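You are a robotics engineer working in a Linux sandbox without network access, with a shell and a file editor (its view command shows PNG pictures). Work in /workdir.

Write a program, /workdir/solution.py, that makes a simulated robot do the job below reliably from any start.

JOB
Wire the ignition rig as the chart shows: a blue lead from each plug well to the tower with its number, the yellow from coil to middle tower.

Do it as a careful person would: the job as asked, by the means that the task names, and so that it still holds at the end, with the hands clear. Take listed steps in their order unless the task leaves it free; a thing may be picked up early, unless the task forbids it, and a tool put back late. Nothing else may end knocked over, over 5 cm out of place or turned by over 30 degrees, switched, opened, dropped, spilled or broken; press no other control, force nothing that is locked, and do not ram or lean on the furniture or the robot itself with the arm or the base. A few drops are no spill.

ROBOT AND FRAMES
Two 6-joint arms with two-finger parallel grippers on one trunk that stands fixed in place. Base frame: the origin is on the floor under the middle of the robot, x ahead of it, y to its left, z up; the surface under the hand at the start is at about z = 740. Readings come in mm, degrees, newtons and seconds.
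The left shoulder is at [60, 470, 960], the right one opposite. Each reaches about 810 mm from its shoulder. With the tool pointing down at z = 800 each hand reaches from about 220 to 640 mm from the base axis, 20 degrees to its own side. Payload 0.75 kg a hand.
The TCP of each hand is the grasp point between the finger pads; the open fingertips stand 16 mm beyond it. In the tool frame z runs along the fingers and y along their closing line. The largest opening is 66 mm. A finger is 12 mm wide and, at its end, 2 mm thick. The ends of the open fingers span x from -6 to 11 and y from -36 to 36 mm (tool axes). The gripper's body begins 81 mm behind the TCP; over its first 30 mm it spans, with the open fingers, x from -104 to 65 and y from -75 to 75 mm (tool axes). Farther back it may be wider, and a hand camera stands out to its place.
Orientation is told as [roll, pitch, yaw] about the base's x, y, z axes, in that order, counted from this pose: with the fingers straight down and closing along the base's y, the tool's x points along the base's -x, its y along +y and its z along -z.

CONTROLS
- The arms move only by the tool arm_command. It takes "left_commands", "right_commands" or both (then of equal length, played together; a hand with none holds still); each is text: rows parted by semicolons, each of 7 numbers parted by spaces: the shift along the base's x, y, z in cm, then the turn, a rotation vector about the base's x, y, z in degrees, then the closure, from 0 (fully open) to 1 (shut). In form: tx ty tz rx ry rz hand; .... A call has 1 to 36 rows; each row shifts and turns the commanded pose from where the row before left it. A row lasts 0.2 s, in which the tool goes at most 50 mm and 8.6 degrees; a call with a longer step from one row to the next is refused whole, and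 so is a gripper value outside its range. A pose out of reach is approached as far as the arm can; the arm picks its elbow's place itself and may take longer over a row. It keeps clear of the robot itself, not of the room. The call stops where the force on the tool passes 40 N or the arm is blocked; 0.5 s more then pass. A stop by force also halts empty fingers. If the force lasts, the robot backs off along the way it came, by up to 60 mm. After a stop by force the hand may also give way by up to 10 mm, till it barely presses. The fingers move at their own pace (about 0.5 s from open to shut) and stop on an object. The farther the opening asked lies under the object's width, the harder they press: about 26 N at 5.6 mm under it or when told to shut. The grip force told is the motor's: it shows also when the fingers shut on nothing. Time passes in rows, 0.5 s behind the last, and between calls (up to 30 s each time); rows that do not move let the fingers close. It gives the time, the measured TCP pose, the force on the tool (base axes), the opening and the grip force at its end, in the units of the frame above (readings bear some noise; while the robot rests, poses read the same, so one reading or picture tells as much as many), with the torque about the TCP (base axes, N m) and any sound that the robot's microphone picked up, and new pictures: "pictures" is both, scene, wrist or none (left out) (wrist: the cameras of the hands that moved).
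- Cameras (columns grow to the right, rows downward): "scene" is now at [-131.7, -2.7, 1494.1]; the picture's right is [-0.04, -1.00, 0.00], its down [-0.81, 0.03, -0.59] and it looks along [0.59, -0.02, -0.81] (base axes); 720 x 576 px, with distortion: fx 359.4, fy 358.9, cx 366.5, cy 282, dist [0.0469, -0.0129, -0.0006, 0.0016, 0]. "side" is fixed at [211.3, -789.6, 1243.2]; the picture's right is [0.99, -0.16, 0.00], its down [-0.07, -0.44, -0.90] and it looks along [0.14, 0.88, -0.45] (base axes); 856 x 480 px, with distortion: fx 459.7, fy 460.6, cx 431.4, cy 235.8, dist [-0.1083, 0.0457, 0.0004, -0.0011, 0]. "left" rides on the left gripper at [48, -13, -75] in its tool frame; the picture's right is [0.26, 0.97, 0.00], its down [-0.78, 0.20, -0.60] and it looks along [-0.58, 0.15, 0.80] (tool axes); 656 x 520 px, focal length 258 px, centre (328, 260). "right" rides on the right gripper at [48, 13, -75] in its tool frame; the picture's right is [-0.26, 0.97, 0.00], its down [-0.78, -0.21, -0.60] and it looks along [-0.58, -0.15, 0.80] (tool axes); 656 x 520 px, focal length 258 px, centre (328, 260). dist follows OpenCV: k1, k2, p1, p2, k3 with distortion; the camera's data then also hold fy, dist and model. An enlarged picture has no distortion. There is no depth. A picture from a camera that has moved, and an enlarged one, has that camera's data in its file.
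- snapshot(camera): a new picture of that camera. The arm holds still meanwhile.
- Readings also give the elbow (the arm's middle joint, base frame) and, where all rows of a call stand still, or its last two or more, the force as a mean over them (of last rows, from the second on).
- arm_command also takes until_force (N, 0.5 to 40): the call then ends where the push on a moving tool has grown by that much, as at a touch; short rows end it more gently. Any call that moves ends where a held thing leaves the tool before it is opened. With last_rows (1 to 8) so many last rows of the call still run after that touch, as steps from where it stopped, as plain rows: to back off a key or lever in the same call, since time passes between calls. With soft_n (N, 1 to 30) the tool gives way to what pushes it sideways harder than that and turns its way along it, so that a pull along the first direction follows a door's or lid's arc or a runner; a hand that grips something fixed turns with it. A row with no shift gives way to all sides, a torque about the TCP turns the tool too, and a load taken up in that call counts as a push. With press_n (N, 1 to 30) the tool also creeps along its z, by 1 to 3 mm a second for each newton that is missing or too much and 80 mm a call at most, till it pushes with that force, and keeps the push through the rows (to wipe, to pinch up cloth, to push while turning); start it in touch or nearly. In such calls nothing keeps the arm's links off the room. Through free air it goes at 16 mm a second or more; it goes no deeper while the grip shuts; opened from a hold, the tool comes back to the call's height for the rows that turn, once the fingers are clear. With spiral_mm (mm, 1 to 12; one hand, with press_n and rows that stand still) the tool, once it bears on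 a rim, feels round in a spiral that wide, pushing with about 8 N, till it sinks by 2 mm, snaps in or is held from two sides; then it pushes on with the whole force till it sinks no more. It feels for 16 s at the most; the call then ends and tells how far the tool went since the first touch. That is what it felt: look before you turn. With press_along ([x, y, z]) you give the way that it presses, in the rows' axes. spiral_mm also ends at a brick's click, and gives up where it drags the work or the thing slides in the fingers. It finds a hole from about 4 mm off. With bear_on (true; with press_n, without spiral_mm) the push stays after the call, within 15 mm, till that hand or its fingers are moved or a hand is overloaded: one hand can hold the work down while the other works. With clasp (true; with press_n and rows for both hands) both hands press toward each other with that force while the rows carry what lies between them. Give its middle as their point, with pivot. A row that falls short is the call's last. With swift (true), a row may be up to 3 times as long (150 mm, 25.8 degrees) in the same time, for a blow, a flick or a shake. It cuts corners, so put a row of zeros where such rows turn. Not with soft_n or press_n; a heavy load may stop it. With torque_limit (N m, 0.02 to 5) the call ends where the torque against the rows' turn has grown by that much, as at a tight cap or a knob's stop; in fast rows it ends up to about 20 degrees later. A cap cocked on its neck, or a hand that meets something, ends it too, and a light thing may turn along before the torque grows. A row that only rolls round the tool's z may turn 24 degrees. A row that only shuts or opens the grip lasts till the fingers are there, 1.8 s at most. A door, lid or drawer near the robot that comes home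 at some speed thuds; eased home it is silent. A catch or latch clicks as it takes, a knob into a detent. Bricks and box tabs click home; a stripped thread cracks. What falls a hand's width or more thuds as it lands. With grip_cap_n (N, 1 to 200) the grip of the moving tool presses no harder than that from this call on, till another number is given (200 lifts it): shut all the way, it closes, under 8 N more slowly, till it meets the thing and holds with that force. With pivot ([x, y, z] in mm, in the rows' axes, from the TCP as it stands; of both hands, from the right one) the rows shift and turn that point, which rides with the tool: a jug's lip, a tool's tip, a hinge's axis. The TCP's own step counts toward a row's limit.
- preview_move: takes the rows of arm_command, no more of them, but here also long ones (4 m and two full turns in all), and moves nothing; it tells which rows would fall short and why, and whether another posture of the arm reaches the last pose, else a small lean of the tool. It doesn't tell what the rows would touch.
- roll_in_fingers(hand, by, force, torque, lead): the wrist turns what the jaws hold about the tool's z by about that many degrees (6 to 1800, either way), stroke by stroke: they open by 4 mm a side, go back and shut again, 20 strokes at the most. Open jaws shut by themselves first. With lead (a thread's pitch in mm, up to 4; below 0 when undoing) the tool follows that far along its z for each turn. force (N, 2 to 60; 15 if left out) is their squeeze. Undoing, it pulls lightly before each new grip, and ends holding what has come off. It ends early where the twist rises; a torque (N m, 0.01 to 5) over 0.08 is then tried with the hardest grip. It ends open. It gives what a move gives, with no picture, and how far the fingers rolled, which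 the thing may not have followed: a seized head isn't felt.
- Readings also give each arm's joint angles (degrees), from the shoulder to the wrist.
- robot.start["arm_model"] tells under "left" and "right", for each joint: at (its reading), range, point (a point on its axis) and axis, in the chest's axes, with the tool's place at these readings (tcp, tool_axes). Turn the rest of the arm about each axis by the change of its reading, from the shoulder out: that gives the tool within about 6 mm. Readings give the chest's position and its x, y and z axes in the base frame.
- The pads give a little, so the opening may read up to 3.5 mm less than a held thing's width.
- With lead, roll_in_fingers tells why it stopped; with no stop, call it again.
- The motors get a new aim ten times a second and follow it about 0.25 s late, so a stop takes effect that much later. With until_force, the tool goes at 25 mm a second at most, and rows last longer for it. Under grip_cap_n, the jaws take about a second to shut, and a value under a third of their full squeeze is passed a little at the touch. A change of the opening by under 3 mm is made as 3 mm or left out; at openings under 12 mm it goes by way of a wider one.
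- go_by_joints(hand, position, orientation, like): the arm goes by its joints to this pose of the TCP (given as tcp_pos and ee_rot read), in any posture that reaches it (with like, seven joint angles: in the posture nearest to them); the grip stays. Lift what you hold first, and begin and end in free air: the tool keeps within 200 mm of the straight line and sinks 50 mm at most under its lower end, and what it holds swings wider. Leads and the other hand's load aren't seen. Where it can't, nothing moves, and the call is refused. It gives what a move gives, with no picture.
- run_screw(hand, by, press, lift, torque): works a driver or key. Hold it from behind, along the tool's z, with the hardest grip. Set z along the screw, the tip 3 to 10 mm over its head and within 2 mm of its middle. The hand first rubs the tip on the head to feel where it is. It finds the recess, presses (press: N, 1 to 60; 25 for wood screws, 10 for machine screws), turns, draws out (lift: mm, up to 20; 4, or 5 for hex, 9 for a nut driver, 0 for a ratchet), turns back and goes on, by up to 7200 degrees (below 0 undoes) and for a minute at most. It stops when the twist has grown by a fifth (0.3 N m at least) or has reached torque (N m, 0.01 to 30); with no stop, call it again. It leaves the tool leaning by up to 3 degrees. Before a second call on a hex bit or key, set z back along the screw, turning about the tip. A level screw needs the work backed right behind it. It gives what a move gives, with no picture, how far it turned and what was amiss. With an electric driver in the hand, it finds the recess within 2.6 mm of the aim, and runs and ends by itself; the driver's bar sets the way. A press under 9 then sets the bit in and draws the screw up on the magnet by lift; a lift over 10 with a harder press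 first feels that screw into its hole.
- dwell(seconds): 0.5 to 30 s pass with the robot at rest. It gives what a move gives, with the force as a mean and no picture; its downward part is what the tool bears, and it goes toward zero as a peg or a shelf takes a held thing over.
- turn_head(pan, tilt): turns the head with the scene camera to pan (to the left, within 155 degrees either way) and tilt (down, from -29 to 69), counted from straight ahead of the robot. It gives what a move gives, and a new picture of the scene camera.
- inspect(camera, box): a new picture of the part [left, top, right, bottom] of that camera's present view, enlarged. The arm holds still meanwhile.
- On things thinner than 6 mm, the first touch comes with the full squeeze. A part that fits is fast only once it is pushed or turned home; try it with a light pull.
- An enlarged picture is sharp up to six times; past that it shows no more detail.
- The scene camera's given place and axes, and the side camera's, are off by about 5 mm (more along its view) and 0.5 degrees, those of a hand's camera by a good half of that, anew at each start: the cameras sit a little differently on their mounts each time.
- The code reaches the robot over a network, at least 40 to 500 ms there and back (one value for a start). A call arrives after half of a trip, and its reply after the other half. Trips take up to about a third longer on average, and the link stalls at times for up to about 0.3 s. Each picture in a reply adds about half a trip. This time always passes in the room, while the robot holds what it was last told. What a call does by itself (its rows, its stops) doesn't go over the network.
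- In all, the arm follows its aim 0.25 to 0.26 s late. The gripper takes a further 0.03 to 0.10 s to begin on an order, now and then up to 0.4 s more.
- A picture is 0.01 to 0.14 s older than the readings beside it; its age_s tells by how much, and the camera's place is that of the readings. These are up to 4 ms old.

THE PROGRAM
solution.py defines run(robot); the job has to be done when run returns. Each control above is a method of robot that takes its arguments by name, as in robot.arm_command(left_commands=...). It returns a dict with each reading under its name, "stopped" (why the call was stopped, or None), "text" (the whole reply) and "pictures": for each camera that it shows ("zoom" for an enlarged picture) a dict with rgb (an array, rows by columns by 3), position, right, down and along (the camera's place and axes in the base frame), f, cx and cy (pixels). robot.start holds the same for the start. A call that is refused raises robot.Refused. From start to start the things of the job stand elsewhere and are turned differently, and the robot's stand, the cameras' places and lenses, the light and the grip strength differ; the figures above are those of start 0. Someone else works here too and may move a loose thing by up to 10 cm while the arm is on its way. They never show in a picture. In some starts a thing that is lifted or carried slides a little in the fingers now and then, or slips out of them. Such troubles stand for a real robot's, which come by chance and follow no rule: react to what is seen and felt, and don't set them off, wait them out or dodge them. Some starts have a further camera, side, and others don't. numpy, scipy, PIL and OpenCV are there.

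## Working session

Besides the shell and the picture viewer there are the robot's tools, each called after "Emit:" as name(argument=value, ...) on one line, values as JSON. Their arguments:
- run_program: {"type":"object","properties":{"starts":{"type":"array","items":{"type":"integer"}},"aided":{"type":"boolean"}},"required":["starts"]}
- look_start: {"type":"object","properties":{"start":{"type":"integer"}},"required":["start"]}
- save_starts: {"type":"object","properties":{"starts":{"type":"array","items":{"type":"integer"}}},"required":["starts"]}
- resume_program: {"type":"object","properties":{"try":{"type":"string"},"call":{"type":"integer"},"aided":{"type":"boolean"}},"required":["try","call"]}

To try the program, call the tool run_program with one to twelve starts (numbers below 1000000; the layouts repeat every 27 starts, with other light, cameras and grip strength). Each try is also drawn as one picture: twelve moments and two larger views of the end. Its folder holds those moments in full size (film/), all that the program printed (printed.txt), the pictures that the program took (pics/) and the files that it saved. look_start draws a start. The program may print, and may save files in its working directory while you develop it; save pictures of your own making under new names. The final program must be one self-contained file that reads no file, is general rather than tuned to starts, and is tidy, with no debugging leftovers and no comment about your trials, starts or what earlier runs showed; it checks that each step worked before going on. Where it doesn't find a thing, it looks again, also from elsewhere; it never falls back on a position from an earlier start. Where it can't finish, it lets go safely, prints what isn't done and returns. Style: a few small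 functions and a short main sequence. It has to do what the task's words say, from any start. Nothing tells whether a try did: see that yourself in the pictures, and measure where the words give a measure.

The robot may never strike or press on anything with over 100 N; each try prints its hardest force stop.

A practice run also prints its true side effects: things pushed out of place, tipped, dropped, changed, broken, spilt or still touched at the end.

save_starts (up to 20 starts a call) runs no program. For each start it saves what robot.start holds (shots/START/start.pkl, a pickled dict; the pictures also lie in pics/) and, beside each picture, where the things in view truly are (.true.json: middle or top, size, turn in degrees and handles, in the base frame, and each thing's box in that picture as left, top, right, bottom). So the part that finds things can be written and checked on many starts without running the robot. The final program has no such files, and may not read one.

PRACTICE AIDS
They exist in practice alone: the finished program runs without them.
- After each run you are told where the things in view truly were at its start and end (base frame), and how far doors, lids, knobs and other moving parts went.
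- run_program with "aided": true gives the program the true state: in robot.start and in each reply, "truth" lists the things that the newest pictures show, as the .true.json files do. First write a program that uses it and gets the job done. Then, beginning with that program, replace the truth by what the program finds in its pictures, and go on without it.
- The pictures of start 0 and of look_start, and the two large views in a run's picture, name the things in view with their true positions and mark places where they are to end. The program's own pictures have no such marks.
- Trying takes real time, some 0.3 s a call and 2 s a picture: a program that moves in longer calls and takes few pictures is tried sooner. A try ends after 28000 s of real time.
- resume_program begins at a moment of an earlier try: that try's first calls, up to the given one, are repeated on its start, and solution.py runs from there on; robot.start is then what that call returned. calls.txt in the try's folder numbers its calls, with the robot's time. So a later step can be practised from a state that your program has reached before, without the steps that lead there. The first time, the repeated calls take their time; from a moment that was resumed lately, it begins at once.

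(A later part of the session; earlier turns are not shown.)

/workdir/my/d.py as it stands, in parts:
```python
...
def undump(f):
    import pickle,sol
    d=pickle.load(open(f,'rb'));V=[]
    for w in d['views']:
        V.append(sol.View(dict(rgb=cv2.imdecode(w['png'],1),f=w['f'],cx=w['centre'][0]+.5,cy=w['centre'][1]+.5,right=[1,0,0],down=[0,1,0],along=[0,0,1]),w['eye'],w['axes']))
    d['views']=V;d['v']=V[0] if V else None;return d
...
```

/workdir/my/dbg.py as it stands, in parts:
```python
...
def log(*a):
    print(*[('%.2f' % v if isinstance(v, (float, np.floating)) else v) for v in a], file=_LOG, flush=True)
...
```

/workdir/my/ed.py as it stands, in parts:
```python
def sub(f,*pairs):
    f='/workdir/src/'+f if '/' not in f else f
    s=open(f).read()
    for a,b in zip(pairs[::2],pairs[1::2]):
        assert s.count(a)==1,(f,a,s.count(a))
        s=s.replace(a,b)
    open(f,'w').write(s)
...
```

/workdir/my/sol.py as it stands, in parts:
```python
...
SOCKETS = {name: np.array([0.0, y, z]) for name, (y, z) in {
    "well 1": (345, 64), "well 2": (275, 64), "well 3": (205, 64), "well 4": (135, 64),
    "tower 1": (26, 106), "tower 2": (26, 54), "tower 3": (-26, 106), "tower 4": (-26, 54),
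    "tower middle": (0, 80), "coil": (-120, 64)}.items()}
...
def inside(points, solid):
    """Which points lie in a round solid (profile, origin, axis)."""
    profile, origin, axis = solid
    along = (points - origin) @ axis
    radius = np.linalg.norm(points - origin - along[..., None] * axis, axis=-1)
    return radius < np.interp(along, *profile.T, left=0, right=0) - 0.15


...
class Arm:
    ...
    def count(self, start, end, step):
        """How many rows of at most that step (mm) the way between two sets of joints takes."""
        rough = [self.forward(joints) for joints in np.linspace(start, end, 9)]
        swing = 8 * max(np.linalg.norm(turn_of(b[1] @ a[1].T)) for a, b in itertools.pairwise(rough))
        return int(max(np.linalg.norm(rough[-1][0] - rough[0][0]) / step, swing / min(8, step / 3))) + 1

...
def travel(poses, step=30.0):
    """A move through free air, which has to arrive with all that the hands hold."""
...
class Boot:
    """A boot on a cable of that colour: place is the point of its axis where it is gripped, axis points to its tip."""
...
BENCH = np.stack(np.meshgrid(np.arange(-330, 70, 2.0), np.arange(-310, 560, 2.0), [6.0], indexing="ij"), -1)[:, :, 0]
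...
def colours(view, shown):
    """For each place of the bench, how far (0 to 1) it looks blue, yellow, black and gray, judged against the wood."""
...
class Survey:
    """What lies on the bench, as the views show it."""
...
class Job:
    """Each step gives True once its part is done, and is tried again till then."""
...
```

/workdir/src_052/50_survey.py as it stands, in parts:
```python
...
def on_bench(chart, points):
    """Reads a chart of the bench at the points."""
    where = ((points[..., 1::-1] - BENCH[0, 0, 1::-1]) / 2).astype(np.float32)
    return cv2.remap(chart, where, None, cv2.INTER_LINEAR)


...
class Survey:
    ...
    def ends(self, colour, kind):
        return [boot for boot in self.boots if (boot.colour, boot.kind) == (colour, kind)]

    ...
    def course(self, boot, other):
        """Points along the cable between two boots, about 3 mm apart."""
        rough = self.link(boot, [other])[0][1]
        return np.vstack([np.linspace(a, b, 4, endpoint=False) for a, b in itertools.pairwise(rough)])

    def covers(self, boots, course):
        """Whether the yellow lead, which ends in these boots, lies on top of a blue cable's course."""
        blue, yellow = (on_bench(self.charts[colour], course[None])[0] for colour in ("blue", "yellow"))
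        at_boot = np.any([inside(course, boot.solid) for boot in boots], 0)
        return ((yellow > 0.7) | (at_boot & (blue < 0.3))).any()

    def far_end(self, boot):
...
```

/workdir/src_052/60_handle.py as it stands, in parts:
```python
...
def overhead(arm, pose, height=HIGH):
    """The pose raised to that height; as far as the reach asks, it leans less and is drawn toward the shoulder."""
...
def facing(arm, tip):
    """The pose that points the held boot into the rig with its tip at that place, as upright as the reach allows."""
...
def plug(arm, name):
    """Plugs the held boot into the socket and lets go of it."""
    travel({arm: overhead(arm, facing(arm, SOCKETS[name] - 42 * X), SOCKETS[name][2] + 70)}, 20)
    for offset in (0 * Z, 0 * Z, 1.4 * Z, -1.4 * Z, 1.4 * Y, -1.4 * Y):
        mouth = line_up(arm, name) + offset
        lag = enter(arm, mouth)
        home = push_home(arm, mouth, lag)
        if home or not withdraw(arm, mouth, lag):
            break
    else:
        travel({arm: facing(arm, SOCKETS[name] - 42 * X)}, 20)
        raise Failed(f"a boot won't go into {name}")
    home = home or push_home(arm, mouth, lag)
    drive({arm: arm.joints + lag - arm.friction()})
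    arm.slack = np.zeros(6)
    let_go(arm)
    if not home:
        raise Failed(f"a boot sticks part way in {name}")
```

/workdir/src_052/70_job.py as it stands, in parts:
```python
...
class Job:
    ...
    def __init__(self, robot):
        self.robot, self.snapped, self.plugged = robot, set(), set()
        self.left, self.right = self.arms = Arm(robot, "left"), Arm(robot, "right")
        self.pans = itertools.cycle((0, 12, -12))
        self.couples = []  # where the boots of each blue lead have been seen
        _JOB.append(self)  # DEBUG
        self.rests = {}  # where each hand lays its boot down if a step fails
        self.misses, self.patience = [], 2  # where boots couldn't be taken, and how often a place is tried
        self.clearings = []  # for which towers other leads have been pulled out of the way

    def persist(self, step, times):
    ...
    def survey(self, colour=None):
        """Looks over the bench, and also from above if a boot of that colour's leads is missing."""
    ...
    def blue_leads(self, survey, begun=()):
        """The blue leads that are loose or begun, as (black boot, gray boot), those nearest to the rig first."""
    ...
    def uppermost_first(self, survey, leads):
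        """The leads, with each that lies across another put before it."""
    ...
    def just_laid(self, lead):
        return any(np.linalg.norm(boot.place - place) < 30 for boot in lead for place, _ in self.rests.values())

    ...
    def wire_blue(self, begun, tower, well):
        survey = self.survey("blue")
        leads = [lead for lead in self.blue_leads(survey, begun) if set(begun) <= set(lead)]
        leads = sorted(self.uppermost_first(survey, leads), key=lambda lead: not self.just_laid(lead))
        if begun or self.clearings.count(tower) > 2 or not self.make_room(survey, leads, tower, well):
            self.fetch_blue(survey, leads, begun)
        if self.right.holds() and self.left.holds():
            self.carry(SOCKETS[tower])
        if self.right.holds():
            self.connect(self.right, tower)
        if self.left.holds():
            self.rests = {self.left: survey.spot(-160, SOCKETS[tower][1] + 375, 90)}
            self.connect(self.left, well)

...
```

```bash
cd /workdir && cat my/ed.py && cat my/dbg.py && cat my/e33.py && cat my/exp.py && cat my/l.sh && cat my/build.sh
```

```text
def sub(f,*pairs):
    f='/workdir/src/'+f if '/' not in f else f
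    s=open(f).read()
    for a,b in zip(pairs[::2],pairs[1::2]):
        assert s.count(a)==1,(f,a,s.count(a))
        s=s.replace(a,b)
    open(f,'w').write(s)
def cut(f,a,b,new):
    f='/workdir/src/'+f
    s=open(f).read();i=s.index(a);j=s.index(b,i) if b else len(s)
    open(f,'w').write(s[:i]+new+s[j:])


import pickle, time
np.set_printoptions(precision=1, suppress=True, linewidth=200)
_N = [0]
def dump(tag, view, **kw):
    _N[0] += 1
    vs = view if isinstance(view, list) else [view]
    pickle.dump(dict(views=[dict(png=cv2.imencode('.png', v.rgb.astype(np.uint8))[1], f=v.f, centre=v.centre, eye=v.eye, axes=v.axes) for v in vs], **kw), open('%03d_%s.pkl' % (_N[0], tag), 'wb'))
    return _N[0]
_LOG = open('log.txt', 'w')
_LAST = {}
_CALLS = [0]
def log(*a):
    print(*[('%.2f' % v if isinstance(v, (float, np.floating)) else v) for v in a], file=_LOG, flush=True)
def trace(aims, reply):
    _LAST.update(reply)
    extra = {k: v for k, v in reply.items() if v and ('sound' in k or k == 'stopped' or 'heard' in k or 'reach' in k) or 'leant' in k}
    if extra and extra != {'heard': 'snap'}: log('EVENT %.1f' % reply['clock'], str(extra)[:160])
    for A in aims:
        log('   . %.1f' % reply['clock'], A.side[0], A.pose[0], 'lag', A.aim - A.joints, 'F', A.force, 'gap', A.gap, extra or '')
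def true_boots(A, truth):
    E = [np.array(e) for l in truth if 'lead' in l['name'] for e in l.get('corners', [])]
    out = []
    for t in truth:
        if 'boot' in t['name'] and E:
            c = np.array(t['centre']); e = min(E, key=lambda e: np.linalg.norm(e - c)); ax = unit(c - e) @ A.turned
            kind = 'black' if 'plug' in t['name'] else 'gray'
            out.append(Boot(kind, (c - A.origin) @ A.turned + ax * ((9 if kind == 'black' else 14.5) - GRIP), ax))
    return out
_ARMS = {}
_JOB = []
_REC = open('rec.pkl', 'wb')
_trace0 = trace
def trace(aims, reply):
    _trace0(aims, reply)
    for A in aims: _ARMS[A.side] = A
    st = {s: {k: (v.__dict__ if isinstance(v, Boot) else v) for k, v in A.__dict__.items() if k not in ('robot', 'camera')} | dict(eye=A.camera.eye, axes=A.camera.axes) for s, A in _ARMS.items()}
    if _JOB and hasattr(_JOB[-1], 'head'):
        J = _JOB[-1]; st['job'] = dict(plugged=set(J.plugged), couples=J.couples[-8:], rests={a.side: r for a, r in J.rests.items()}, head=(J.head.origin, J.head.turned, J.head.view.eye, J.head.view.axes, J.head.view.f, J.head.view.centre, J.head.view.rgb.shape))
    pickle.dump(dict(reply={k: v for k, v in reply.items() if k not in ('pictures', 'text', 'truth')}, st=st, moved=[A.side for A in aims]), _REC); _REC.flush()
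def revive(robot, st):
    arms = []
    for side in ('left', 'right'):
        A = Arm.__new__(Arm); A.__dict__.update(st[side]); A.robot = robot
        for k, v in st[side].items():
            if isinstance(v, dict) and 'kind' in v: setattr(A, k, Boot(v['kind'], v['place'], v['axis'], v['quality']))
        A.camera = View(dict(rgb=np.zeros((520, 656, 3)), f=258, cx=328, cy=260, right=X, down=Y, along=Z), A.eye, A.axes); arms.append(A); _ARMS[side] = A
    return arms
def peek(A, tag):
    if 'truth' not in A.robot.start: return
    r = A.robot.snapshot(camera='scene')
    T = r['truth']; T = T['things'] if isinstance(T, dict) else T
    E = [(np.array(e) - A.origin) @ A.turned for l in T if 'coil lead' in l['name'] for e in l.get('corners', [])]
    log('peek', tag, A.pose[0], 'ends', *E)
def revive_job(robot, st):
    J = Job.__new__(Job); J.robot = robot; J.left, J.right = J.arms = tuple(revive(robot, st)); j = st['job']; _JOB.append(J)
    J.misses = []; J.patience = 2; J.snapped = set(j['plugged']); J.clearings = []; J.plugged, J.couples, J.rests = j['plugged'], j['couples'], {a: j['rests'][a.side] for a in J.arms if a.side in j['rests']}
    H = J.head = Head.__new__(Head); H.robot = robot; H.origin, H.turned, eye, axes, f, c, shape = j['head']
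    H.view = View(dict(rgb=np.zeros(shape), f=f, cx=c[0] + .5, cy=c[1] + .5, right=X, down=Y, along=Z), eye, axes)
    return J
def run(robot):
    J = revive_job(robot, ST); J.snapped.update(('well 4', 'tower middle'))
    J.persist(J.wire_next, 12)
    J.survey('blue')
    print(len(J.plugged))
# usage: python3 my/exp.py runs/X call file.py  -> solution.py with ST = arms' state at that call
import sys,pickle,base64,subprocess;sys.path.insert(0,'/workdir/my')
from d import recs
run,call,f=sys.argv[1:4]
t=float([l for l in open(run+'/calls.txt') if l.split()[0]==call][0].split()[1])
st=[r for r in recs(run) if r['reply']['clock']<=t+.06][-1]['st']
open('/tmp/st.py','w').write("\nimport base64\nST=pickle.loads(base64.b64decode(%r))\n"%base64.b64encode(pickle.dumps(st)))
subprocess.run(['my/build.sh','my/dbg.py','/tmp/st.py',f])
#!/bin/bash
for r in "$@"; do echo "== $r"; grep -v '^   \.\|^  pu\|^view\|^offsets\|^mount' $r/log.txt | sed 's/  */ /g'; done
#!/bin/bash
cd /workdir; cat src/*.py > my/sol.py; if [ -n "$1" ]; then cat my/sol.py "$@" > solution.py; else cp my/sol.py solution.py; fi
```

```bash
cd /workdir && cat src/20_view.py src/30_arm.py src/40_boot.py
```

```text
# ---------------------------------------------------------------- pictures

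class View:
    """A picture, with its camera's place (eye) and axes (columns: right, down, along)."""

    def __init__(self, picture, eye=None, axes=None):
        self.rgb = np.asarray(picture["rgb"], np.float32)
        self.f, self.centre = picture["f"], np.array([picture["cx"], picture["cy"]]) - 0.5
        told = np.array([picture["right"], picture["down"], picture["along"]]).T
        self.eye = np.array(picture["position"], float) if eye is None else eye
        self.axes = Rotation.from_matrix(told).as_matrix() if axes is None else axes
        self.fields = {}

    def within(self, pose):
        """The same view in the frame of a pose."""
        view = copy.copy(self)
        view.eye, view.axes = (self.eye - pose[0]) @ pose[1], pose[1].T @ self.axes
        return view

    def vivid(self):
        """The same view with its colours raised over its shading."""
        view = copy.copy(self)
        view.rgb, view.fields = 2 * self.rgb - 1.6 * self.rgb.mean(2, keepdims=True), {}
        return view

    def pixels(self, points):
        local = (points - self.eye) @ self.axes
        return local[..., :2] / np.maximum(local[..., 2:], 1) * self.f + self.centre

    def sample(self, image, points):
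        where = self.pixels(points).astype(np.float32)
        return cv2.remap(image, where, None, cv2.INTER_LINEAR)

    def box(self, points, most=6.0):
        """The part of the picture that shows the points, to be enlarged by at most so many times."""
        size = np.array(self.rgb.shape[1::-1])
        where = self.pixels(np.array(points, float).reshape(-1, 3))
        half = size / 2 * np.clip((np.ptp(where, axis=0) / size).max(), 1 / most, 1)
        middle = np.clip((where.min(0) + where.max(0)) / 2, half, size - half)
        return [int(round(v)) for v in (*(middle - half), *(middle + half))]

    def edges(self, blur):
        """The strength (0 to 1) and doubled direction of the edges, smeared by about blur pixels."""
        level = int(round(2 * np.log2(blur)))
        if not self.fields:
            smooth = cv2.GaussianBlur(self.rgb, (0, 0), 0.8)
            gx, gy = cv2.Scharr(smooth, -1, 1, 0) / 32, cv2.Scharr(smooth, -1, 0, 1) / 32
            size = np.sqrt((gx ** 2 + gy ** 2).sum(2)) + 1e-3
            floor = 1.5 + 0.02 * cv2.GaussianBlur(smooth.mean(2), (0, 0), 4) + cv2.GaussianBlur(size, (0, 0), 3)
            field = np.dstack([(gy ** 2 - gx ** 2).sum(2), -2 * (gx * gy).sum(2)])
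            self.fields["sharp"] = field / (size * (size + floor))[..., None]
        if level not in self.fields:
            sigma = 2 ** (level / 2)
            gain = np.float32(max(1, sigma) ** 0.5)
            self.fields[level] = gain * cv2.GaussianBlur(self.fields["sharp"], (0, 0), sigma)
        return self.fields[level]

    def match(self, points, tangents, blur):
        """How well each point of each candidate outline lies on an edge of its direction."""
        way = unit(self.pixels(points + tangents) - self.pixels(points))
        field = self.sample(self.edges(blur), points)
        return field[..., 0] * (way[..., 0] ** 2 - way[..., 1] ** 2) + field[..., 1] * 2 * way[..., 0] * way[..., 1]


def register(view, shift, angle, coarse):
    """Corrects the view's pose so that the rig's outline lies on the picture; gives the quality of the fit."""
    points, tangents = rig_outline(view.eye)

    def score(poses, blur):
        turns = turn(poses[:, 3:])
        return view.match((points - view.eye - poses[:, None, :3]) @ turns + view.eye, tangents @ turns, blur).mean(1)

    best, quality = search(score, np.zeros(6), [*shift, *angle], np.geomspace(coarse, 0.7, 26), 200)
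    view.eye, view.axes = view.eye + best[:3], turn(best[3:]) @ view.axes
    return quality


class Head:
    """The scene camera. It finds the rig; origin and turned give the rig's frame in the robot's."""

    def __init__(self, robot):
        self.robot = robot
        self.view = View(robot.snapshot(camera="scene")["pictures"]["scene"])
        self.origin, self.turned = self.rough_place()
        self.view.eye, self.view.axes = (self.view.eye - self.origin) @ self.turned, self.turned.T @ self.view.axes
        close = self.look([(0, -200, 0), (0, 410, 0), (60, 410, 130)])
        points, tangents = rig_outline(close.eye)

        def score(places, blur):
            turns = turn(-places[:, 3:] * Z)
            return close.match(points @ turns + places[:, None, :3], tangents @ turns, blur).mean(1)

        place, _ = search(score, np.zeros(4), [10, 10, 1, 2], np.geomspace(6, 1, 16), 200)
        self.origin, self.turned = self.origin + self.turned @ place[:3], self.turned @ turn(place[3] * Z)
        close.eye, close.axes = (close.eye - place[:3]) @ turn(place[3] * Z), turn(-place[3] * Z) @ close.axes
        self.quality = register(close, [7] * 3, [0.5] * 3, 2)
        self.view.eye, self.view.axes = close.eye, close.axes

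    def rough_place(self):
        """Finds the rig by its red head and cap and its blue coil."""
        r, g, b = cv2.split(self.view.rgb + 8)
        red, blue = np.float32(r > 1.8 * np.maximum(g, b)), np.float32(b > 1.5 * r)
        head, cap = range(110, 375, 20), range(-30, 31, 10)
        marks = [(red, 1, [(8, y, z) for y in head for z in (25, 85, 115)]),
                 (red, 1, [(x, y, z) for y in cap for x, z in ((18, 35), (18, 80), (50, 126))]),
                 (red, -1, [(x, y, z) for y in head for x, z in ((-5, 0), (90, 125))]),
                 (red, -1, [(x, y, z) for y in cap for x, z in ((-5, 0), (80, 130))]),
                 (red, -1, [(30, y, z) for y in (-75, 76, 405) for z in (50, 70, 90)]),
                 (blue, 0.5, [(x, -120, 85) for x in (40, 50, 95, 105)])]
        places = grid(range(350, 700, 8), range(-330, 100, 8), [740], range(-12, 13, 3))
        turns = turn(-places[:, 3:] * Z)
        place = places[np.argmax(sum(
            weight * self.view.sample(cv2.GaussianBlur(mask, (0, 0), 2), points @ turns + places[:, None, :3]).mean(1)
            for mask, weight, points in marks))]
        return place[:3], turn(place[3] * Z)

    def look(self, points):
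        picture = self.robot.inspect(camera="scene", box=self.view.box(points))["pictures"]["zoom"]
        return View(picture, self.view.eye, self.view.axes)


# ---------------------------------------------------------------- arms

JOINTS = [0, 1, 3, 4, 5, 6]
DOWN = np.diag([-1.0, 1.0, -1.0])
OPEN = 66.0
STIFFNESS = np.array([2.6, 4.5, 4.3, 1.02, 2.6, 0.2])  # N m a degree
WIGGLE = np.array([0 * X] + [4 * turn(angle * X) @ Y for angle in range(0, 360, 60)] + [0 * X])  # N


class Failed(Exception):
    """A step has not worked."""


def attitude(yaw, tilt, lean=0.0):
    """Tool axes: the fingers point down, tilted toward the heading yaw; the hand leans to the heading's right."""
    return turn(yaw * Z) @ turn(lean * X) @ turn(-tilt * Y) @ DOWN


class Arm:
    """One arm with its camera. A pose is (TCP, tool axes); pose is the true one, as far as it is calibrated."""

    def __init__(self, robot, side):
        self.robot, self.side, self.sign = robot, side, 1 if side == "left" else -1
        model, chest = robot.start["arm_model"][side], np.array(robot.start["chest axes"])
        self.model_joints = np.array(model["at"])[JOINTS]
        self.pivots = np.array(model["point"])[JOINTS] @ chest + robot.start["chest position"]
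        self.hinges = unit(np.array(model["axis"])[JOINTS] @ chest)
        self.tool = model["tcp"] @ chest + robot.start["chest position"], turn(turn_of((model["tool_axes"] @ chest).T))
        self.origin, self.turned, self.offsets = np.zeros(3), np.eye(3), np.zeros(6)
        self.play, self.slack = np.array([0.12, 1.0, 0.36, 0.08, 0.12, 0.08]), np.zeros(6)
        self.read(robot.start)
        self.aim, self.lag, self.opening, self.held = self.joints, np.zeros(6), OPEN, None
        self.camera = View(robot.start["pictures"][side]).within(self.pose)

    def read(self, reply):
        told = Rotation.from_euler("xyz", reply[self.side + "_ee_rot"], degrees=True).as_matrix() @ DOWN
        seed = np.array(reply[self.side + "_joint angles"])[JOINTS]
        self.joints = (seed + self.inverse(np.array(reply[self.side + "_tcp_pos"]), told, seed)) / 2
        self.force = reply[self.side + "_force"] @ self.turned
        self.gap, self.heard = reply[self.side + "_finger_gap"], str(reply.get("heard"))

    def halted(self, reply):
        return reply["stopped"] or any(key.startswith(self.side + " hand out of reach") for key in reply)

    def follow(self, aim, reply):
        """Notes a move (with no aim: a stop), and where it has left each joint within its friction's play."""
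        before = self.joints
        self.read(reply)
        if aim is None:
            self.aim, self.slack = self.joints, np.zeros(6)
            return
        moved = self.joints - before
        slack = np.clip(self.slack + aim - self.aim - moved, -self.play, self.play)
        short = (np.abs(moved) > 0.6) & (np.abs(moved).max() < 8)
        driven = np.abs(moved) > max(0.15, np.abs(moved).max() / 20)
        driven &= (self.play < 0.5) | (slack * moved > 0) | short
        self.aim, self.slack = aim, np.where(driven, np.sign(moved) * self.play, slack)

    def aim_for(self, joints):
        step = joints - self.joints
        return self.aim + (step + np.sign(step) * self.play - self.slack) * (np.abs(step) > 0.04)

    def forward(self, joints):
        """The TCP, the tool's axes and the Jacobian (mm and degrees a degree) in the robot's frame."""
        axes, shift, pivots, hinges = np.eye(3), np.zeros(3), [], []
        steps = turn(self.hinges * (joints - self.model_joints)[:, None])
        for pivot, hinge, step in zip(self.pivots, self.hinges, steps):
            pivots.append(axes @ pivot + shift)
            hinges.append(axes @ hinge)
            axes, shift = axes @ step, shift + axes @ (pivot - step @ pivot)
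        tcp = axes @ self.tool[0] + shift
        return tcp, axes @ self.tool[1], np.hstack([np.radians(np.cross(hinges, tcp - np.array(pivots))), hinges]).T

    def inverse(self, tcp, axes, joints):
        for _ in range(40):
            now, now_axes, jacobian = self.forward(joints)
            miss = np.r_[tcp - now, turn_of(axes @ now_axes.T)]
            step = np.linalg.solve(jacobian.T @ jacobian + 1e-3 * np.eye(6), jacobian.T @ miss)
            joints = joints + step / max(1, np.abs(step[:5]).max() / 15)
            if np.abs(step).max() < 1e-3:
                break
        return joints

    def pose_at(self, joints):
        tcp, axes, _ = self.forward(joints + self.offsets)
        return (tcp - self.origin) @ self.turned, self.turned.T @ axes

    @property
    def pose(self):
        return self.pose_at(self.joints)

    def joints_for(self, pose):
        """The last joint follows the hand's heading without a full turn, which would wind up a cable."""
        tcp, axes = self.turned @ pose[0] + self.origin, self.turned @ pose[1]
        joints = self.inverse(tcp, axes, self.model_joints) - self.offsets
        about = np.r_[np.zeros(5), joints[0] + self.sign * yaw_of(np.cross(pose[1][:, 1], Z))]
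        return about + (joints - about + 180) % 360 - 180

    def reaches(self, pose):
        joints = self.joints_for(pose)
        arrives = np.linalg.norm(self.pose_at(joints)[0] - pose[0]) < 1
        return arrives and joints[1] < 66 and joints[2] > 38 and 12 < joints[4] < 122 and abs(joints[5]) < 171

    def count(self, start, end, step):
        """How many rows of at most that step (mm) the way between two sets of joints takes."""
        rough = [self.forward(joints) for joints in np.linspace(start, end, 9)]
        swing = 8 * max(np.linalg.norm(turn_of(b[1] @ a[1].T)) for a, b in itertools.pairwise(rough))
        return int(max(np.linalg.norm(rough[-1][0] - rough[0][0]) / step, swing / min(8, step / 3))) + 1

    def rows(self, start, end, count):
        shift = (self.forward(end)[0] - self.forward(start)[0]) / count / 10
        axes = [self.forward(joints)[1] for joints in np.linspace(start, end, count + 1)]
        return [" ".join(f"{v:.4f}" for v in (*shift, *turn_of(b @ a.T), 1 - self.opening / OPEN))
                for a, b in itertools.pairwise(axes)]

    def place(self, picture):
        tcp, axes = self.pose
        return View(picture, tcp + axes @ self.camera.eye, axes @ self.camera.axes)

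    def look(self, points=None, most=4.0):
        """A picture of the hand's camera: the whole, or the part around the points."""
        if points is None:
            return self.place(self.robot.snapshot(camera=self.side)["pictures"][self.side])
        tcp, axes = self.pose
        box = self.camera.box((points - tcp) @ axes, most)
        return self.place(self.robot.inspect(camera=self.side, box=box)["pictures"]["zoom"])

    def shows(self, points):
        """Which points (in the tool's frame) the camera sees past or between the fingers."""
        eye, covered = self.camera.eye, np.zeros(len(points), bool)
        for x, end in ((11, 12), (9, 16), (-1, 16), (-9, -30)):
            crossing = eye + (points - eye) * ((x - eye[0]) / (points[:, :1] - eye[0]))
            covered |= (points[:, 0] < x) & (crossing[:, 2] < end) & (np.abs(crossing[:, 1]) > self.gap / 2 - 0.3)
        return ~covered

    def allows(self, pose):
        """Whether the robot would let the hand come as near to its own platform as the pose is."""
        rows = self.rows(self.aim, self.aim_for(self.joints_for(pose)), 4)
        preview = self.robot.preview_move(**{self.side + "_commands": ";".join(rows)})
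        return not any("fall short" in key for key in preview)

    def jacobian(self, point):
        jacobian = np.kron(np.eye(2), self.turned.T) @ self.forward(self.joints + self.offsets)[2]
        jacobian[:3] += np.radians(np.cross(jacobian[3:].T, self.pose[1] @ point)).T
        return jacobian

    def friction(self):
        """How far friction makes the joints lag while the held boot goes into the rig."""
        return self.play * np.sign(np.linalg.solve(self.jacobian(self.held.place), np.r_[X, 0, 0, 0]))

    def grip(self, opening):
        self.opening = opening
        return drive({self: self.aim})

    def holds(self):
        if self.held and not (self.opening == 0 and 3 < self.gap < 2 * self.held.radius + 1):
            self.held = None
        return self.held is not None

    def holding(self, place, yaw, lean=0.0):
        """The pose that puts the held boot at the place, level and with that heading."""
        axes = attitude(yaw, self.held.tilt(), lean)
        axes = turn(np.degrees(np.cross(axes @ self.held.axis, heading(yaw)))) @ axes
        return place - axes @ self.held.place, axes

    def glide(self, pose, way, point):
        """Brings a point of the tool to where the pose puts it, in steps along one way, which keeps the joints'
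        friction steady. False if something stops it short."""
        behind, barred, lags = 0.0, False, [self.aim - self.joints]
        for _ in range(10):
            tcp, axes = self.pose
            miss = pose[0] + pose[1] @ point - tcp - axes @ point
            left = miss @ way
            if left < 0.8 or barred:
                break
            ahead = left if left < 4.4 else min(left / 2, 20)
            shift = ahead * way + np.clip(0.8 * (miss - left * way), -0.7 * ahead, 0.7 * ahead)
            step = np.linalg.solve(self.jacobian(point), np.r_[shift, turn_of(pose[1] @ axes.T) * (left > 12)])
            if not drive({self: self.aim_for(self.joints + step / max(1, np.abs(step).max() / 20))}):
                return False
            behind += (ahead - (self.pose[0] - tcp + (self.pose[1] - axes) @ point) @ way) * (left < 9)
            barred = behind > 2.5 or self.force @ way < -14
            lags.append(self.aim - self.joints)
        self.lag = np.median(lags[:3], 0) if barred else np.mean(lags[-3:], 0)
        if barred:
            drive({self: self.joints + self.lag})
        return not barred

    def press(self, pose, lag, force):
        """Aims beyond the pose by as much as the joints give under that force along x, and wiggles the held boot."""
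        give = np.degrees(self.jacobian(self.held.place)[:3]) / 1000 / STIFFNESS
        return drive({self: self.joints_for(pose) + lag + (force * X + WIGGLE) @ give}, 20)


def drive(aims, step=30.0):
    """Moves the arms together to their aimed joints, or through several such. False after a stop."""
    legs = {arm: list(itertools.pairwise(np.vstack([arm.aim, aim]))) for arm, aim in aims.items()}
    counts = np.max([[arm.count(*leg, step) for leg in legs[arm]] for arm in aims], 0)
    rows = {arm: [row for leg, count in zip(legs[arm], counts) for row in arm.rows(*leg, count)] for arm in aims}
    for first in range(0, counts.sum(), 36):
        commands = {arm.side + "_commands": ";".join(rows[arm][first:first + 36]) for arm in aims}
        reply = next(iter(aims)).robot.arm_command(**commands)
        if any(arm.halted(reply) for arm in aims):
            break
    whole = not any(arm.halted(reply) for arm in aims)
    for arm in aims:
        arm.follow(legs[arm][-1][1] if whole else None, reply)
    trace(aims, reply)  # DEBUG
    return whole


def move(poses, step=30.0):
    for arm in poses:
        arm.aim = arm.joints + arm.slack
    return drive({arm: arm.aim_for(arm.joints_for(pose)) for arm, pose in poses.items()}, step)


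def travel(poses, step=30.0):
    """A move through free air, which has to arrive with all that the hands hold."""
    loaded = [arm for arm in poses if arm.held]
    if not move(poses, step):
        raise Failed("a hand was stopped on its way")
    if not all(map(Arm.holds, loaded)):
        raise Failed("a boot has slipped out of the fingers")


def park(*arms):
    """Takes the hands up and aside, out of the scene camera's view of the leads."""
    move({arm: ((np.array([330, 420 * arm.sign, 1000]) - arm.origin) @ arm.turned, DOWN) for arm in arms}, 45)


def measure_play(arm):
    """Finds how far the shoulder lags either way."""
    lags = []
    for swing in (-3.6, 3.6):
        drive({arm: arm.aim + swing * np.eye(6)[1]})
        lags.append(arm.aim[1] - arm.joints[1])
    arm.play[1] = arm.slack[1] = 0.48 * (lags[1] - lags[0])


def place_camera(arm):
    """Finds the camera's place on the hand from the outline of the open fingertips."""
    points, tangents = straight_edges(np.vstack([FINGER_EDGES, FINGER_EDGES * [1, -1, 1]]), 1.5)
    tcp, axes = arm.pose
    view = arm.look(tcp + (points * [1, 1.2, 1]) @ axes.T).within(arm.pose)
    view.rgb = np.maximum(view.rgb, 0.3 * float(np.percentile(view.rgb, 80)))  # hides the edges within the fingers

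    def score(shifts, blur):
        return view.match(points - shifts[:, None], tangents, blur).mean(1)

    fits = [search(score, np.zeros(3), [2.5] * 3, np.geomspace(coarse, 1, 14), 200) for coarse in (6, 5, 4, 3, 2)]
    shift, quality = max(fits, key=lambda fit: fit[1])
    log('mount', shift, quality, 'play', arm.play[1])  # DEBUG
    if quality < 0.15:
        raise Failed("a hand's camera doesn't see its fingers")
    arm.camera.eye = arm.camera.eye + shift


def rig_rays(arm, joints, view, doubt):
    """The joints, the rig's points that a view from them shows, and the camera's rays to these."""
    tcp, axes = arm.pose_at(joints)
    view.eye, view.axes = tcp + axes @ arm.camera.eye, axes @ arm.camera.axes
    e, A = view.eye, view.axes  # DEBUG
    if doubt:
        register(view, [5] * 3, [doubt] * 3, 6)
    quality = register(view, [3] * 3, [1] * 3, 1.5)
    log('view %.2f' % quality, view.eye - e, turn_of(view.axes @ A.T))  # DEBUG
    if quality < 0.05:
        raise Failed("a hand's camera doesn't see the rig")
    points, tangents = rig_outline(view.eye)
    points = points[view.match(points[None], tangents, 1)[0] > 0.25]
    return joints, points, unit((points - view.eye) @ view.axes)


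def calibrate(arm, head):
    """Finds the offsets of the arm's joints from its camera's views of the rig."""
    arm.origin, arm.turned, arm.offsets, arm.opening = head.origin, head.turned, np.zeros(6), OPEN
    middle = 250 if arm.sign > 0 else -20
    travel({arm: (np.array([-170, middle, 230]), attitude(0, -5))}, 45)
    measure_play(arm)
    place_camera(arm)
    views, sights = [], []
    for x, y, z, yaw, tilt in [(-110, 0, 170, 0, 20), (-130, -50, 110, 25, 25), (-130, 40, 120, -30, 25),
                               (-70, -50, 75, 0, 20), (-70, 60, 75, 0, 20)]:
        move({arm: (np.array([x, middle + arm.sign * y, z]), attitude(arm.sign * yaw, tilt))})
        views.append((arm.joints, arm.look()))
        sights.append(rig_rays(arm, *views[-1], 1.5 if sights else 3))
        dump('cal', views[-1][1], q=arm.joints)  # DEBUG
        fit_offsets(arm, head, sights)
    if fit_offsets(arm, head, [rig_rays(arm, *view, 0) for view in views]) > 50:
        raise Failed("a hand's camera doesn't agree with the rig")


def fit_offsets(arm, head, sights):
    """Sets the arm's offsets so that its camera's rays meet the rig's points; gives the cost that is left."""
    def misses(values):
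        arm.offsets, arm.origin, arm.turned = values[:6], head.origin + values[6:9], turn(values[9:12]) @ head.turned
        out = [values / ([0.5, 1, 1, 2.5, 2.5, 2.5, 6, 6, 6, 0.1, 0.1, 0.5] + [0.3] * 3 + [0.7] * len(sights))]
        for (joints, points, rays), play in zip(sights, values[15:]):
            tcp, axes = arm.pose_at(joints + play * np.eye(6)[5])
            seen = unit(((points - tcp) @ axes - arm.camera.eye) @ arm.camera.axes @ turn(values[12:15]))
            out.append((seen - rays).ravel() * 1200 / np.sqrt(len(points) + 50))
        return np.concatenate(out)

    best = least_squares(misses, np.zeros(15 + len(sights)))
    misses(best.x)
    log('offsets', best.x, 'cost %.1f' % best.cost)  # DEBUG
    return best.cost


# ---------------------------------------------------------------- boots

GRIP = 20.0  # the fingers take a boot this far behind its shoulder


class Boot:
    """A boot on a cable of that colour: place is the point of its axis where it is gripped, axis points to its tip."""

    def __init__(self, kind, place, axis, quality=0.0, colour=None):
        self.kind, self.colour, self.quality = kind, colour, quality
        self.place, self.axis = np.array(place, float), unit(axis)
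        self.radius, self.reach = SHAPES[kind][:, 1].max(), GRIP + SHAPES[kind][-1, 0]
        self.tip, self.rear = self.place + self.reach * self.axis, self.place + (GRIP + SHAPES[kind][0, 0]) * self.axis
        self.solid = SHAPES[kind], self.place + GRIP * self.axis, self.axis

    def moved(self, shift, axes):
        return Boot(self.kind, shift + axes @ self.place, axes @ self.axis, self.quality)

    def tilt(self):
        return np.degrees(np.arcsin(self.axis[2]))

    def surroundings(self, margin):
        return np.array([self.tip, self.rear])[:, None] + margin * np.vstack([np.eye(3), -np.eye(3)])

    def overlaps(self, other):
        gaps = np.linspace(self.rear, self.tip, 10)[:, None] - np.linspace(other.rear, other.tip, 20)[3:-3]
        return (np.linalg.norm(gaps, axis=-1).min(1) < 13).sum() > 3

    def fitted(self, view, spread, coarse, shown=None, squash=1.0):
        """The boot as the view shows it, sought within the spread (along, across, up, pitch, yaw)."""
        across = unit(np.cross(Z, self.axis))
        frame = np.array([self.axis, across, np.cross(self.axis, across)])
        points, tangents = outline([self.solid], view.eye, 1.5)
        points = points - (1 - squash) * np.outer((points - self.place) @ across, across)
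        if shown:
            points, tangents = points[shown(points)], tangents[shown(points)]

        def score(changes, blur):
            turns, places = turn(-changes[:, 3:] @ frame[1:]), self.place + changes[:, None, :3] @ frame
            return view.match((points - self.place) @ turns + places, tangents @ turns, blur).mean(1)

        best, quality = search(score, np.zeros(5), spread, np.geomspace(coarse, 1, 18), 200)
        return Boot(self.kind, self.place + best[:3] @ frame, turn(best[3:] @ frame[1:]) @ self.axis, quality)


def seated(name):
    """The boot that belongs in a socket, pushed home."""
    colour = "yellow" if name in ("coil", "tower middle") else "blue"
    return Boot("black" if "well" in name else "gray", SOCKETS[name] - GRIP * X, X, colour=colour)


def looks_plugged(view, name):
    """Whether the view shows the boot in the socket rather than the mouth that it would hide."""
    solid, shifts = seated(name).solid, grid((-1.5, 0, 1.5), (-1, -0.5, 0, 0.5, 1), [0])[:, None]
    points, tangents = outline([solid], view.eye, 1.5)
    boot = view.match(points + shifts, tangents, 1.5)[:, points[:, 0] < -0.5]
    points, tangents = outline([socket_solid(name)], view.eye, 0.8)
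    mouth = view.match(points + shifts, tangents, 1.5)[:, hidden(points, view.eye, [solid])]
    return boot.mean(1).max() > mouth.mean(1).max() - 0.05
```

```bash
cd /workdir && cat > /tmp/p.py <<'EOF'
import sys; sys.path.insert(0,'/workdir/my')
from ed import *
sub('60_handle.py',
'''    travel({arm: overhead(arm, facing(arm, SOCKETS[name] - 42 * X), SOCKETS[name][2] + 70)}, 20)
''',
'''    above = 25 if name == "tower middle" else 70  # held higher, the yellow lead's free end springs off the edge
    travel({arm: overhead(arm, facing(arm, SOCKETS[name] - 42 * X), SOCKETS[name][2] + above)}, 20)
''')
sub('50_survey.py',
'''    def covers(self, boots, course):
        """Whether the yellow lead, which ends in these boots, lies on top of a blue cable's course."""
        blue, yellow = (on_bench(self.charts[colour], course[None])[0] for colour in ("blue", "yellow"))
        at_boot = np.any([inside(course, boot.solid) for boot in boots], 0)
        return ((yellow > 0.7) | (at_boot & (blue < 0.3))).any()
''',
'''    def covers(self, boots, course):
        """Whether the yellow lead, which ends in these boots, lies loose on top of a blue cable's course."""
        blue, yellow = (on_bench(self.charts[colour], course[None])[0] for colour in ("blue", "yellow"))
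        at_boot = np.any([inside(course, boot.solid) for boot in boots], 0)
        return "coil" not in self.plugged and ((yellow > 0.7) | (at_boot & (blue < 0.3))).any()
''')
sub('70_job.py',
'''        leads = [lead for lead in self.blue_leads(survey, begun) if set(begun) <= set(lead)]
        leads = sorted(self.uppermost_first(survey, leads), key=lambda lead: not self.just_laid(lead))
''',
'''        leads = [lead for lead in self.blue_leads(survey, begun) if set(begun) <= set(lead)]
        leads = self.uppermost_first(survey, leads)
        covered = {lead for lead in leads if survey.covers(survey.ends("yellow", "gray"), survey.course(*lead))}
        log('covered', [lead in covered for lead in leads])  # DEBUG
        if covered.intersection(leads[:2]) and not self.plugged and self.clearings.count("coil") < 2:
            self.clearings.append("coil")
            self.persist(self.ready_yellow, times=3)
            return
        leads.sort(key=lambda lead: (lead in covered, not self.just_laid(lead)))
''',
'''self.clearings = []  # for which towers other leads have been pulled out of the way''',
'''self.clearings = []  # for which sockets leads have been moved out of the way''')
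EOF
python3 /tmp/p.py && my/l.sh runs/052_start2721 | grep -n 'survey\|TROUBLE\|tug\|lane\|covers\|check' | cut -c1-230 | head -40; grep -n 'inspect\|snapshot' runs/052_start2721/calls.txt | grep scene | head -40
```

```text
3:survey 11 2 bg(-71,-157)-88 bb(-252,442)89 bg(-234,-47)-87 bb(-202,387)88 yg(-91,-82)-104 bb(-157,349)87 yg(-39,243)79 bg(-155,-141)-89 bg(-195,-103)-89
5:covers 1.00 True
6:lane [-220. -65. 0.]
15:survey 14 2 bb(-104,332)50 bb(-252,442)90 yg(-213,-65)-90 bg(-151,-112)-56 bg(-193,-104)-89 bb(-157,349)87 bb(-201,387)92 bg(-239,-48)-91 yg(-212,264)86
18:covers 0.00 False
19:tug right (array([-215.8, -165. , 0. ]), -90)
24:survey 17 2 bb(-119,337)49 bb(-252,442)90 bg(-192,-103)-88 bg(-148,-114)-63 bb(-201,387)91 bb(-157,349)87 bg(-235,-48)-86 yg(-213,-167)-89 yg(-210,162)85
27:covers 0.00 False
28:check 0
29:survey 19 4 bb(-119,337)49 bb(-252,442)90 bg(-192,-103)-87 bg(-148,-114)-63 yg(-216,163)88 bb(-200,387)91 bb(-157,349)87 bg(-240,-47)-90 yg(-213,-167)-89
42:TROUBLE a boot sits badly in the fingers
43:check 0
44:survey 25 2 bg(-115,-84)-89 yg(-70,191)60 bb(-252,442)90 bg(-158,-141)-91 yg(-218,-104)-115 bg(-239,-48)-89 bb(-200,387)91 bb(-157,349)87 bb(-116,405)83 bg(-192,-103)-88
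58:check 2
59:survey 30 2 bb(-252,442)90 bg(-192,-103)-88 bg(-158,-141)-91 bb(-157,349)87 bg(-239,-48)-90 bb(-201,387)91 yg(-221,-123)-96
74:check 4
75:survey 35 4 bb(-252,442)90 bg(-192,-103)-88 bg(-239,-48)-89 bb(-201,387)91
76:TROUBLE the yellow lead is not to be seen
77:check 4
78:survey 36 4 bb(-252,442)90 bg(-192,-103)-88 bg(-239,-48)-90 bb(-201,387)91
79:TROUBLE the yellow lead is not to be seen
80:check 4
81:survey 37 4 bb(-252,442)90 bg(-192,-103)-88 bg(-239,-48)-89 bb(-201,387)91
82:TROUBLE the yellow lead is not to be seen
83:check 4
84:survey 38 4 bb(-252,442)90 bg(-192,-103)-88 bg(-239,-48)-90 bb(-201,387)91
85:TROUBLE the yellow lead is not to be seen
86:check 4
87:survey 39 4 bb(-252,442)90 bg(-192,-103)-88 bg(-239,-48)-90 bb(-201,387)91
88:TROUBLE the yellow lead is not to be seen
89:check 4
90:survey 40 4 bb(-252,442)90 bg(-192,-103)-88 bg(-239,-48)-90 bb(-201,387)91
91:TROUBLE the yellow lead is not to be seen
92:check 4
93:survey 41 4 bb(-252,442)90 bg(-192,-103)-88 bg(-239,-48)-89 bb(-201,387)91
94:TROUBLE the yellow lead is not to be seen
95:check 4
96:survey 42 4 bb(-252,442)90 bg(-192,-103)-88 bg(-239,-48)-89 bb(-201,387)91
97:TROUBLE the yellow lead is not to be seen
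98:check 4
```

```bash
cd /workdir && cat my/t15.py; cat my/d.py; head -30 runs/052_start2721/calls.txt; nproc
```

```text
# ortho views of survey dumps with the stored boots
import sys;sys.path.insert(0,'/workdir/my')
from d import *;from sol import *
def ortho(f,s=1.0):
    d=undump(f);G=np.stack(np.meshgrid(np.arange(130,-330,-s),np.arange(540,-260,-s),[6.],indexing='ij'),-1)[:,:,0]
    im=np.zeros(G.shape)
    for v in d['views'][:2]:
        o=v.sample(v.rgb,G);m=v.sample(np.ones(v.rgb.shape[:2],np.float32),G)>.999;im[m]=o[m]
    im=(255*(im[:,:,::-1]/255)**.7).astype(np.uint8).copy()
    px=lambda p:(int((540-p[1])/s),int((130-p[0])/s))
    for b in d['boots']: cv2.arrowedLine(im,px(b['rear']),px(b['tip']),(0,255,0) if b['kind']=='gray' else (255,0,255),1,cv2.LINE_AA)
    return label(im,f.split('/')[-2]+' '+f.split('/')[-1][:3])
if __name__=='__main__':
    c=int(sys.argv[1]);mont([ortho(f,max(1,c*800/1900)) for f in sys.argv[2:]],c)
import numpy as np,cv2
np.set_printoptions(precision=1,suppress=True,linewidth=200)
def draw(v,*PP,gam=.6,s=1):
    im=(255*(v.rgb[:,:,::-1]/255.)**gam).astype(np.uint8).copy()
    if s!=1: im=cv2.resize(im,None,fx=s,fy=s,interpolation=cv2.INTER_AREA if s<1 else cv2.INTER_CUBIC)
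    for P,c in zip(PP,[(0,255,0),(255,0,255),(0,255,255),(255,255,0),(0,0,255)]*9):
        for u in (v.pixels(np.array(P,float).reshape(-1,3))+.5)*s-.5:
            if 0<=u[0]<im.shape[1]-1 and 0<=u[1]<im.shape[0]-1: cv2.circle(im,tuple(int(k) for k in np.round(u*8)),5,c,-1,cv2.LINE_AA,3)
    return im
def mont(ims,cols,w=None,name='/workdir/my/a.png'):
    if w: ims=[cv2.resize(im,(w,int(im.shape[0]*w/im.shape[1])),interpolation=cv2.INTER_AREA) for im in ims]
    h=max(i.shape[0] for i in ims);w=max(i.shape[1] for i in ims);ims=[np.pad(i,((0,h-i.shape[0]),(0,w-i.shape[1]),(0,0))) for i in ims]
    while len(ims)%cols: ims.append(ims[0]*0)
    cv2.imwrite(name,np.vstack([np.hstack(ims[i:i+cols]) for i in range(0,len(ims),cols)]))
def label(im,t): return cv2.putText(im,t,(4,16),0,.55,(0,0,255),2)
def undump(f):
    import pickle,sol
    d=pickle.load(open(f,'rb'));V=[]
    for w in d['views']:
        V.append(sol.View(dict(rgb=cv2.imdecode(w['png'],1),f=w['f'],cx=w['centre'][0]+.5,cy=w['centre'][1]+.5,right=[1,0,0],down=[0,1,0],along=[0,0,1]),w['eye'],w['axes']))
    d['views']=V;d['v']=V[0] if V else None;return d
def recs(run):
    import pickle
    f=open(run+'/rec.pkl','rb');out=[]
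    while True:
        try: out.append(pickle.load(f))
        except EOFError: return out
1 2.4 s arm_command
2 2.5 s snapshot
3 2.8 s inspect
4 6.7 s arm_command
5 7.8 s arm_command
6 8.9 s arm_command
7 9.0 s inspect
8 10.9 s arm_command
9 10.9 s snapshot
10 13.9 s arm_command
11 13.9 s snapshot
12 17.9 s arm_command
13 17.9 s snapshot
14 21.2 s arm_command
15 21.3 s snapshot
16 24.4 s arm_command
17 24.5 s snapshot
18 31.5 s arm_command
19 32.5 s arm_command
20 34.7 s arm_command
21 36.1 s arm_command
22 36.8 s arm_command
23 37.6 s arm_command
24 37.7 s inspect
25 39.5 s arm_command
26 39.5 s snapshot
27 42.5 s arm_command
28 42.6 s snapshot
29 46.6 s arm_command
30 46.8 s snapshot
2
```

```bash
cd /workdir && my/build.sh my/dbg.py && cat > my/t40.py <<'EOF'
import sys,re,glob;sys.path.insert(0,'/workdir/my')
from d import *;import sol;from sol import *
sol.log=lambda *a:None
for run in sys.argv[1:]:
    L=[l for l in open(run+'/log.txt') if l.startswith(('survey','check'))]
    out=[]
    for a,b in zip(L,L[1:]):
        if a.split()[:2] in (['check','0'],['check','2']) and b.startswith('survey'):
            n=int(b.split()[1]);d=undump('%s/%03d_survey.pkl'%(run,n))
            S=Survey(d['views'][0].eye,d['plugged'])
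            for v,s in zip(d['views'],d['shown']):
                s=np.unpackbits(s)[:BENCH[...,0].size].reshape(BENCH.shape[:2]).astype(bool)
                c=colours(v,s);S.charts={k:np.maximum(x,S.charts.get(k,0)) for k,x in c.items()}
            S.boots=[Boot(b['kind'],b['place'],b['axis'],b['quality'],b['colour']) for b in d['boots']]
            J=Job.__new__(Job);J.couples=[];J.plugged=d['plugged']
            leads=J.blue_leads(S)
            out.append('%s/%d:%s'%(a.split()[1],n,''.join('YX'[0] if S.covers(S.ends('yellow','gray'),S.course(*l)) else '-' for l in leads)))
    print(run,*out,flush=True)
EOF
(python3 my/t40.py runs/052_* runs/043_* > /tmp/a.txt &  python3 my/t40.py runs/047_* runs/046_* > /tmp/b.txt; wait); cat /tmp/a.txt /tmp/b.txt
```

```text
runs/052_start2721 0/19:-Y-- 0/25:YYY- 2/30:-Y-
runs/052_start5403 0/14:---- 2/20:---
runs/052_start5405 0/17:---- 0/19:---- 2/25:---
runs/052_start5406 0/14:---- 2/19:---
runs/052_start5407 0/14:---- 2/19:---
runs/052_start5408 0/15:---- 0/19:---- 2/25:---
runs/052_start5411 0/14:---- 2/19:---
runs/052_start5414 0/20:---- 2/26:---
runs/052_start5416 0/14:---- 2/19:---
runs/052_start5417 0/13:---- 2/19:---
runs/052_start5418 0/15:---- 0/17:---- 2/23:---
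runs/052_start5419 0/17:---- 2/22:---
runs/043_start148 0/14:---- 0/16:---- 2/22:---
runs/043_start151 0/14:---- 2/19:---
runs/043_start154 0/17:---- 2/22:---
runs/043_start155 0/14:---- 2/19:---
runs/043_start157 0/19:---- 2/24:---
runs/043_start161 0/14:---- 2/19:---
runs/043_start190 0/28:---- 2/35:--- 2/37:---
runs/043_start217 0/24:---- 2/30:--- 2/32:---
runs/043_start244 0/24:---- 2/30:--- 2/32:--- 2/34:---
runs/047_start244 0/24:---- 2/30:--- 2/32:--- 2/35:---
runs/047_start2705 0/17:---- 0/19:---- 2/25:---
runs/047_start2721 0/22:---- 2/28:---
runs/047_start5400 0/14:---- 2/19:---
runs/047_start5401 0/24:---- 2/30:--- 2/32:--- 2/35:---
runs/047_start5402 0/14:---- 2/20:---
runs/047_start5404 0/14:---- 2/20:---
runs/047_start5409 0/14:---- 2/19:---
runs/047_start5410 0/12:---- 2/17:---
runs/047_start5412 0/17:---- 2/22:---
runs/047_start5413 0/14:---- 0/16:---- 2/22:---
runs/047_start5415 0/18:---- 2/25:---
runs/046_start2703 0/14:---- 2/20:--- 2/24:--- 2/29:---
runs/046_start2705 0/17:---- 0/19:---- 2/25:---
runs/046_start2706 0/14:---- 0/18:---- 2/23:---
runs/046_start2707 0/14:---- 2/19:---
runs/046_start2708 0/15:---- 2/20:---
runs/046_start2711 0/14:---- 2/19:---
runs/046_start2714 0/20:---- 2/26:---
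runs/046_start2717 0/20:---- 2/26:---
runs/046_start2721 0/20:---- 0/22:---- 2/36:---
runs/046_start2723 0/14:---- 2/19:---
runs/046_start2724 0/17:---- 2/22:---
runs/046_start2725 0/15:---- 0/19:---- 2/24:---
```

```bash
cd /workdir && sed -i 's/self.clearings.count("coil") < 2/self.clearings.count("coil") < 3/' src/70_job.py && grep -n -B3 '^survey \(19\|25\|30\) ' runs/052_start2721/log.txt | cut -c1-100; awk '{print}' runs/052_start2721/calls.txt | awk 'p ~ /inspect/ && $0 ~ /inspect/ {print q " | " p " | " $0} {q=p; p=$0}' | head -14
```

```text
155-   . 166.5 r [-161.6 -191.2  267.3] lag [-1.2 -1.   1.2 -0.2 -1.  -0.9] F [4.5 1.1 2.3] gap 66.0
156-   . 168.4 l [-156.8  343.   258.8] lag [ 0.4 -0.  -0.7  0.7  0.2  0.8] F [-3.9  4.5 -2.4] gap 6
157-   . 173.0 l [-172.9  636.5  266. ] lag [-1.  -0.4  0.4 -0.6 -1.  -0.7] F [ 4.7 -1.   1.8] gap 6
158:survey 19 4 bb(-119,337)49 bb(-252,442)90 bg(-192,-103)-87 bg(-148,-114)-63 yg(-216,163)88 bb(-2
--
219-   . 224.2 l [-167.   640.   273.6] lag [ 0.3 -1.9  3.3 -1.  -3.6  0.4] F [ 4.7 -0.4  1.2] gap 2
220-   . 224.2 r [-163.  -195.5  264. ] lag [ 0.5 -1.9  1.3 -1.4 -1.8  0.4] F [-0.2  0.5 -3.6] gap 2
221-check 0
222:survey 25 2 bg(-115,-84)-89 yg(-70,191)60 bb(-252,442)90 bg(-158,-141)-91 yg(-218,-104)-115 bg(-
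--
336-   . 343.7 l [-27.1 270.3 175.6] lag [ 0.1 -2.1  1.4  0.2 -0.7 -0.1] F [-1.2  1.2 -3. ] gap 27.4
337-   . 346.1 l [-166.3  639.3  281.2] lag [ 0.2 -0.2  3.1 -1.  -2.4  0.1] F [ 4.  -0.1  0.7] gap 2
338-check 2
339:survey 30 2 bb(-252,442)90 bg(-192,-103)-88 bg(-158,-141)-91 bb(-157,349)87 bg(-239,-48)-90 bb(-
37 63.0 s arm_command | 38 63.0 s inspect | 39 65.8 s inspect
77 113.5 s arm_command | 78 113.6 s inspect | 79 115.9 s inspect
78 113.6 s inspect | 79 115.9 s inspect | 80 119.7 s inspect
105 150.1 s arm_command | 106 150.1 s inspect | 107 152.7 s inspect
106 150.1 s inspect | 107 152.7 s inspect | 108 156.7 s inspect
107 152.7 s inspect | 108 156.7 s inspect | 109 157.2 s inspect
108 156.7 s inspect | 109 157.2 s inspect | 110 159.8 s inspect
116 173.0 s arm_command | 117 174.2 s inspect | 118 174.3 s inspect
159 224.2 s arm_command | 160 224.3 s inspect | 161 227.3 s inspect
246 346.1 s arm_command | 247 346.2 s inspect | 248 346.3 s inspect
247 346.2 s inspect | 248 346.3 s inspect | 249 346.5 s inspect
248 346.3 s inspect | 249 346.5 s inspect | 250 348.8 s inspect
335 468.8 s arm_command | 336 468.8 s inspect | 337 469.0 s inspect
336 468.8 s inspect | 337 469.0 s inspect | 338 469.2 s inspect
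```

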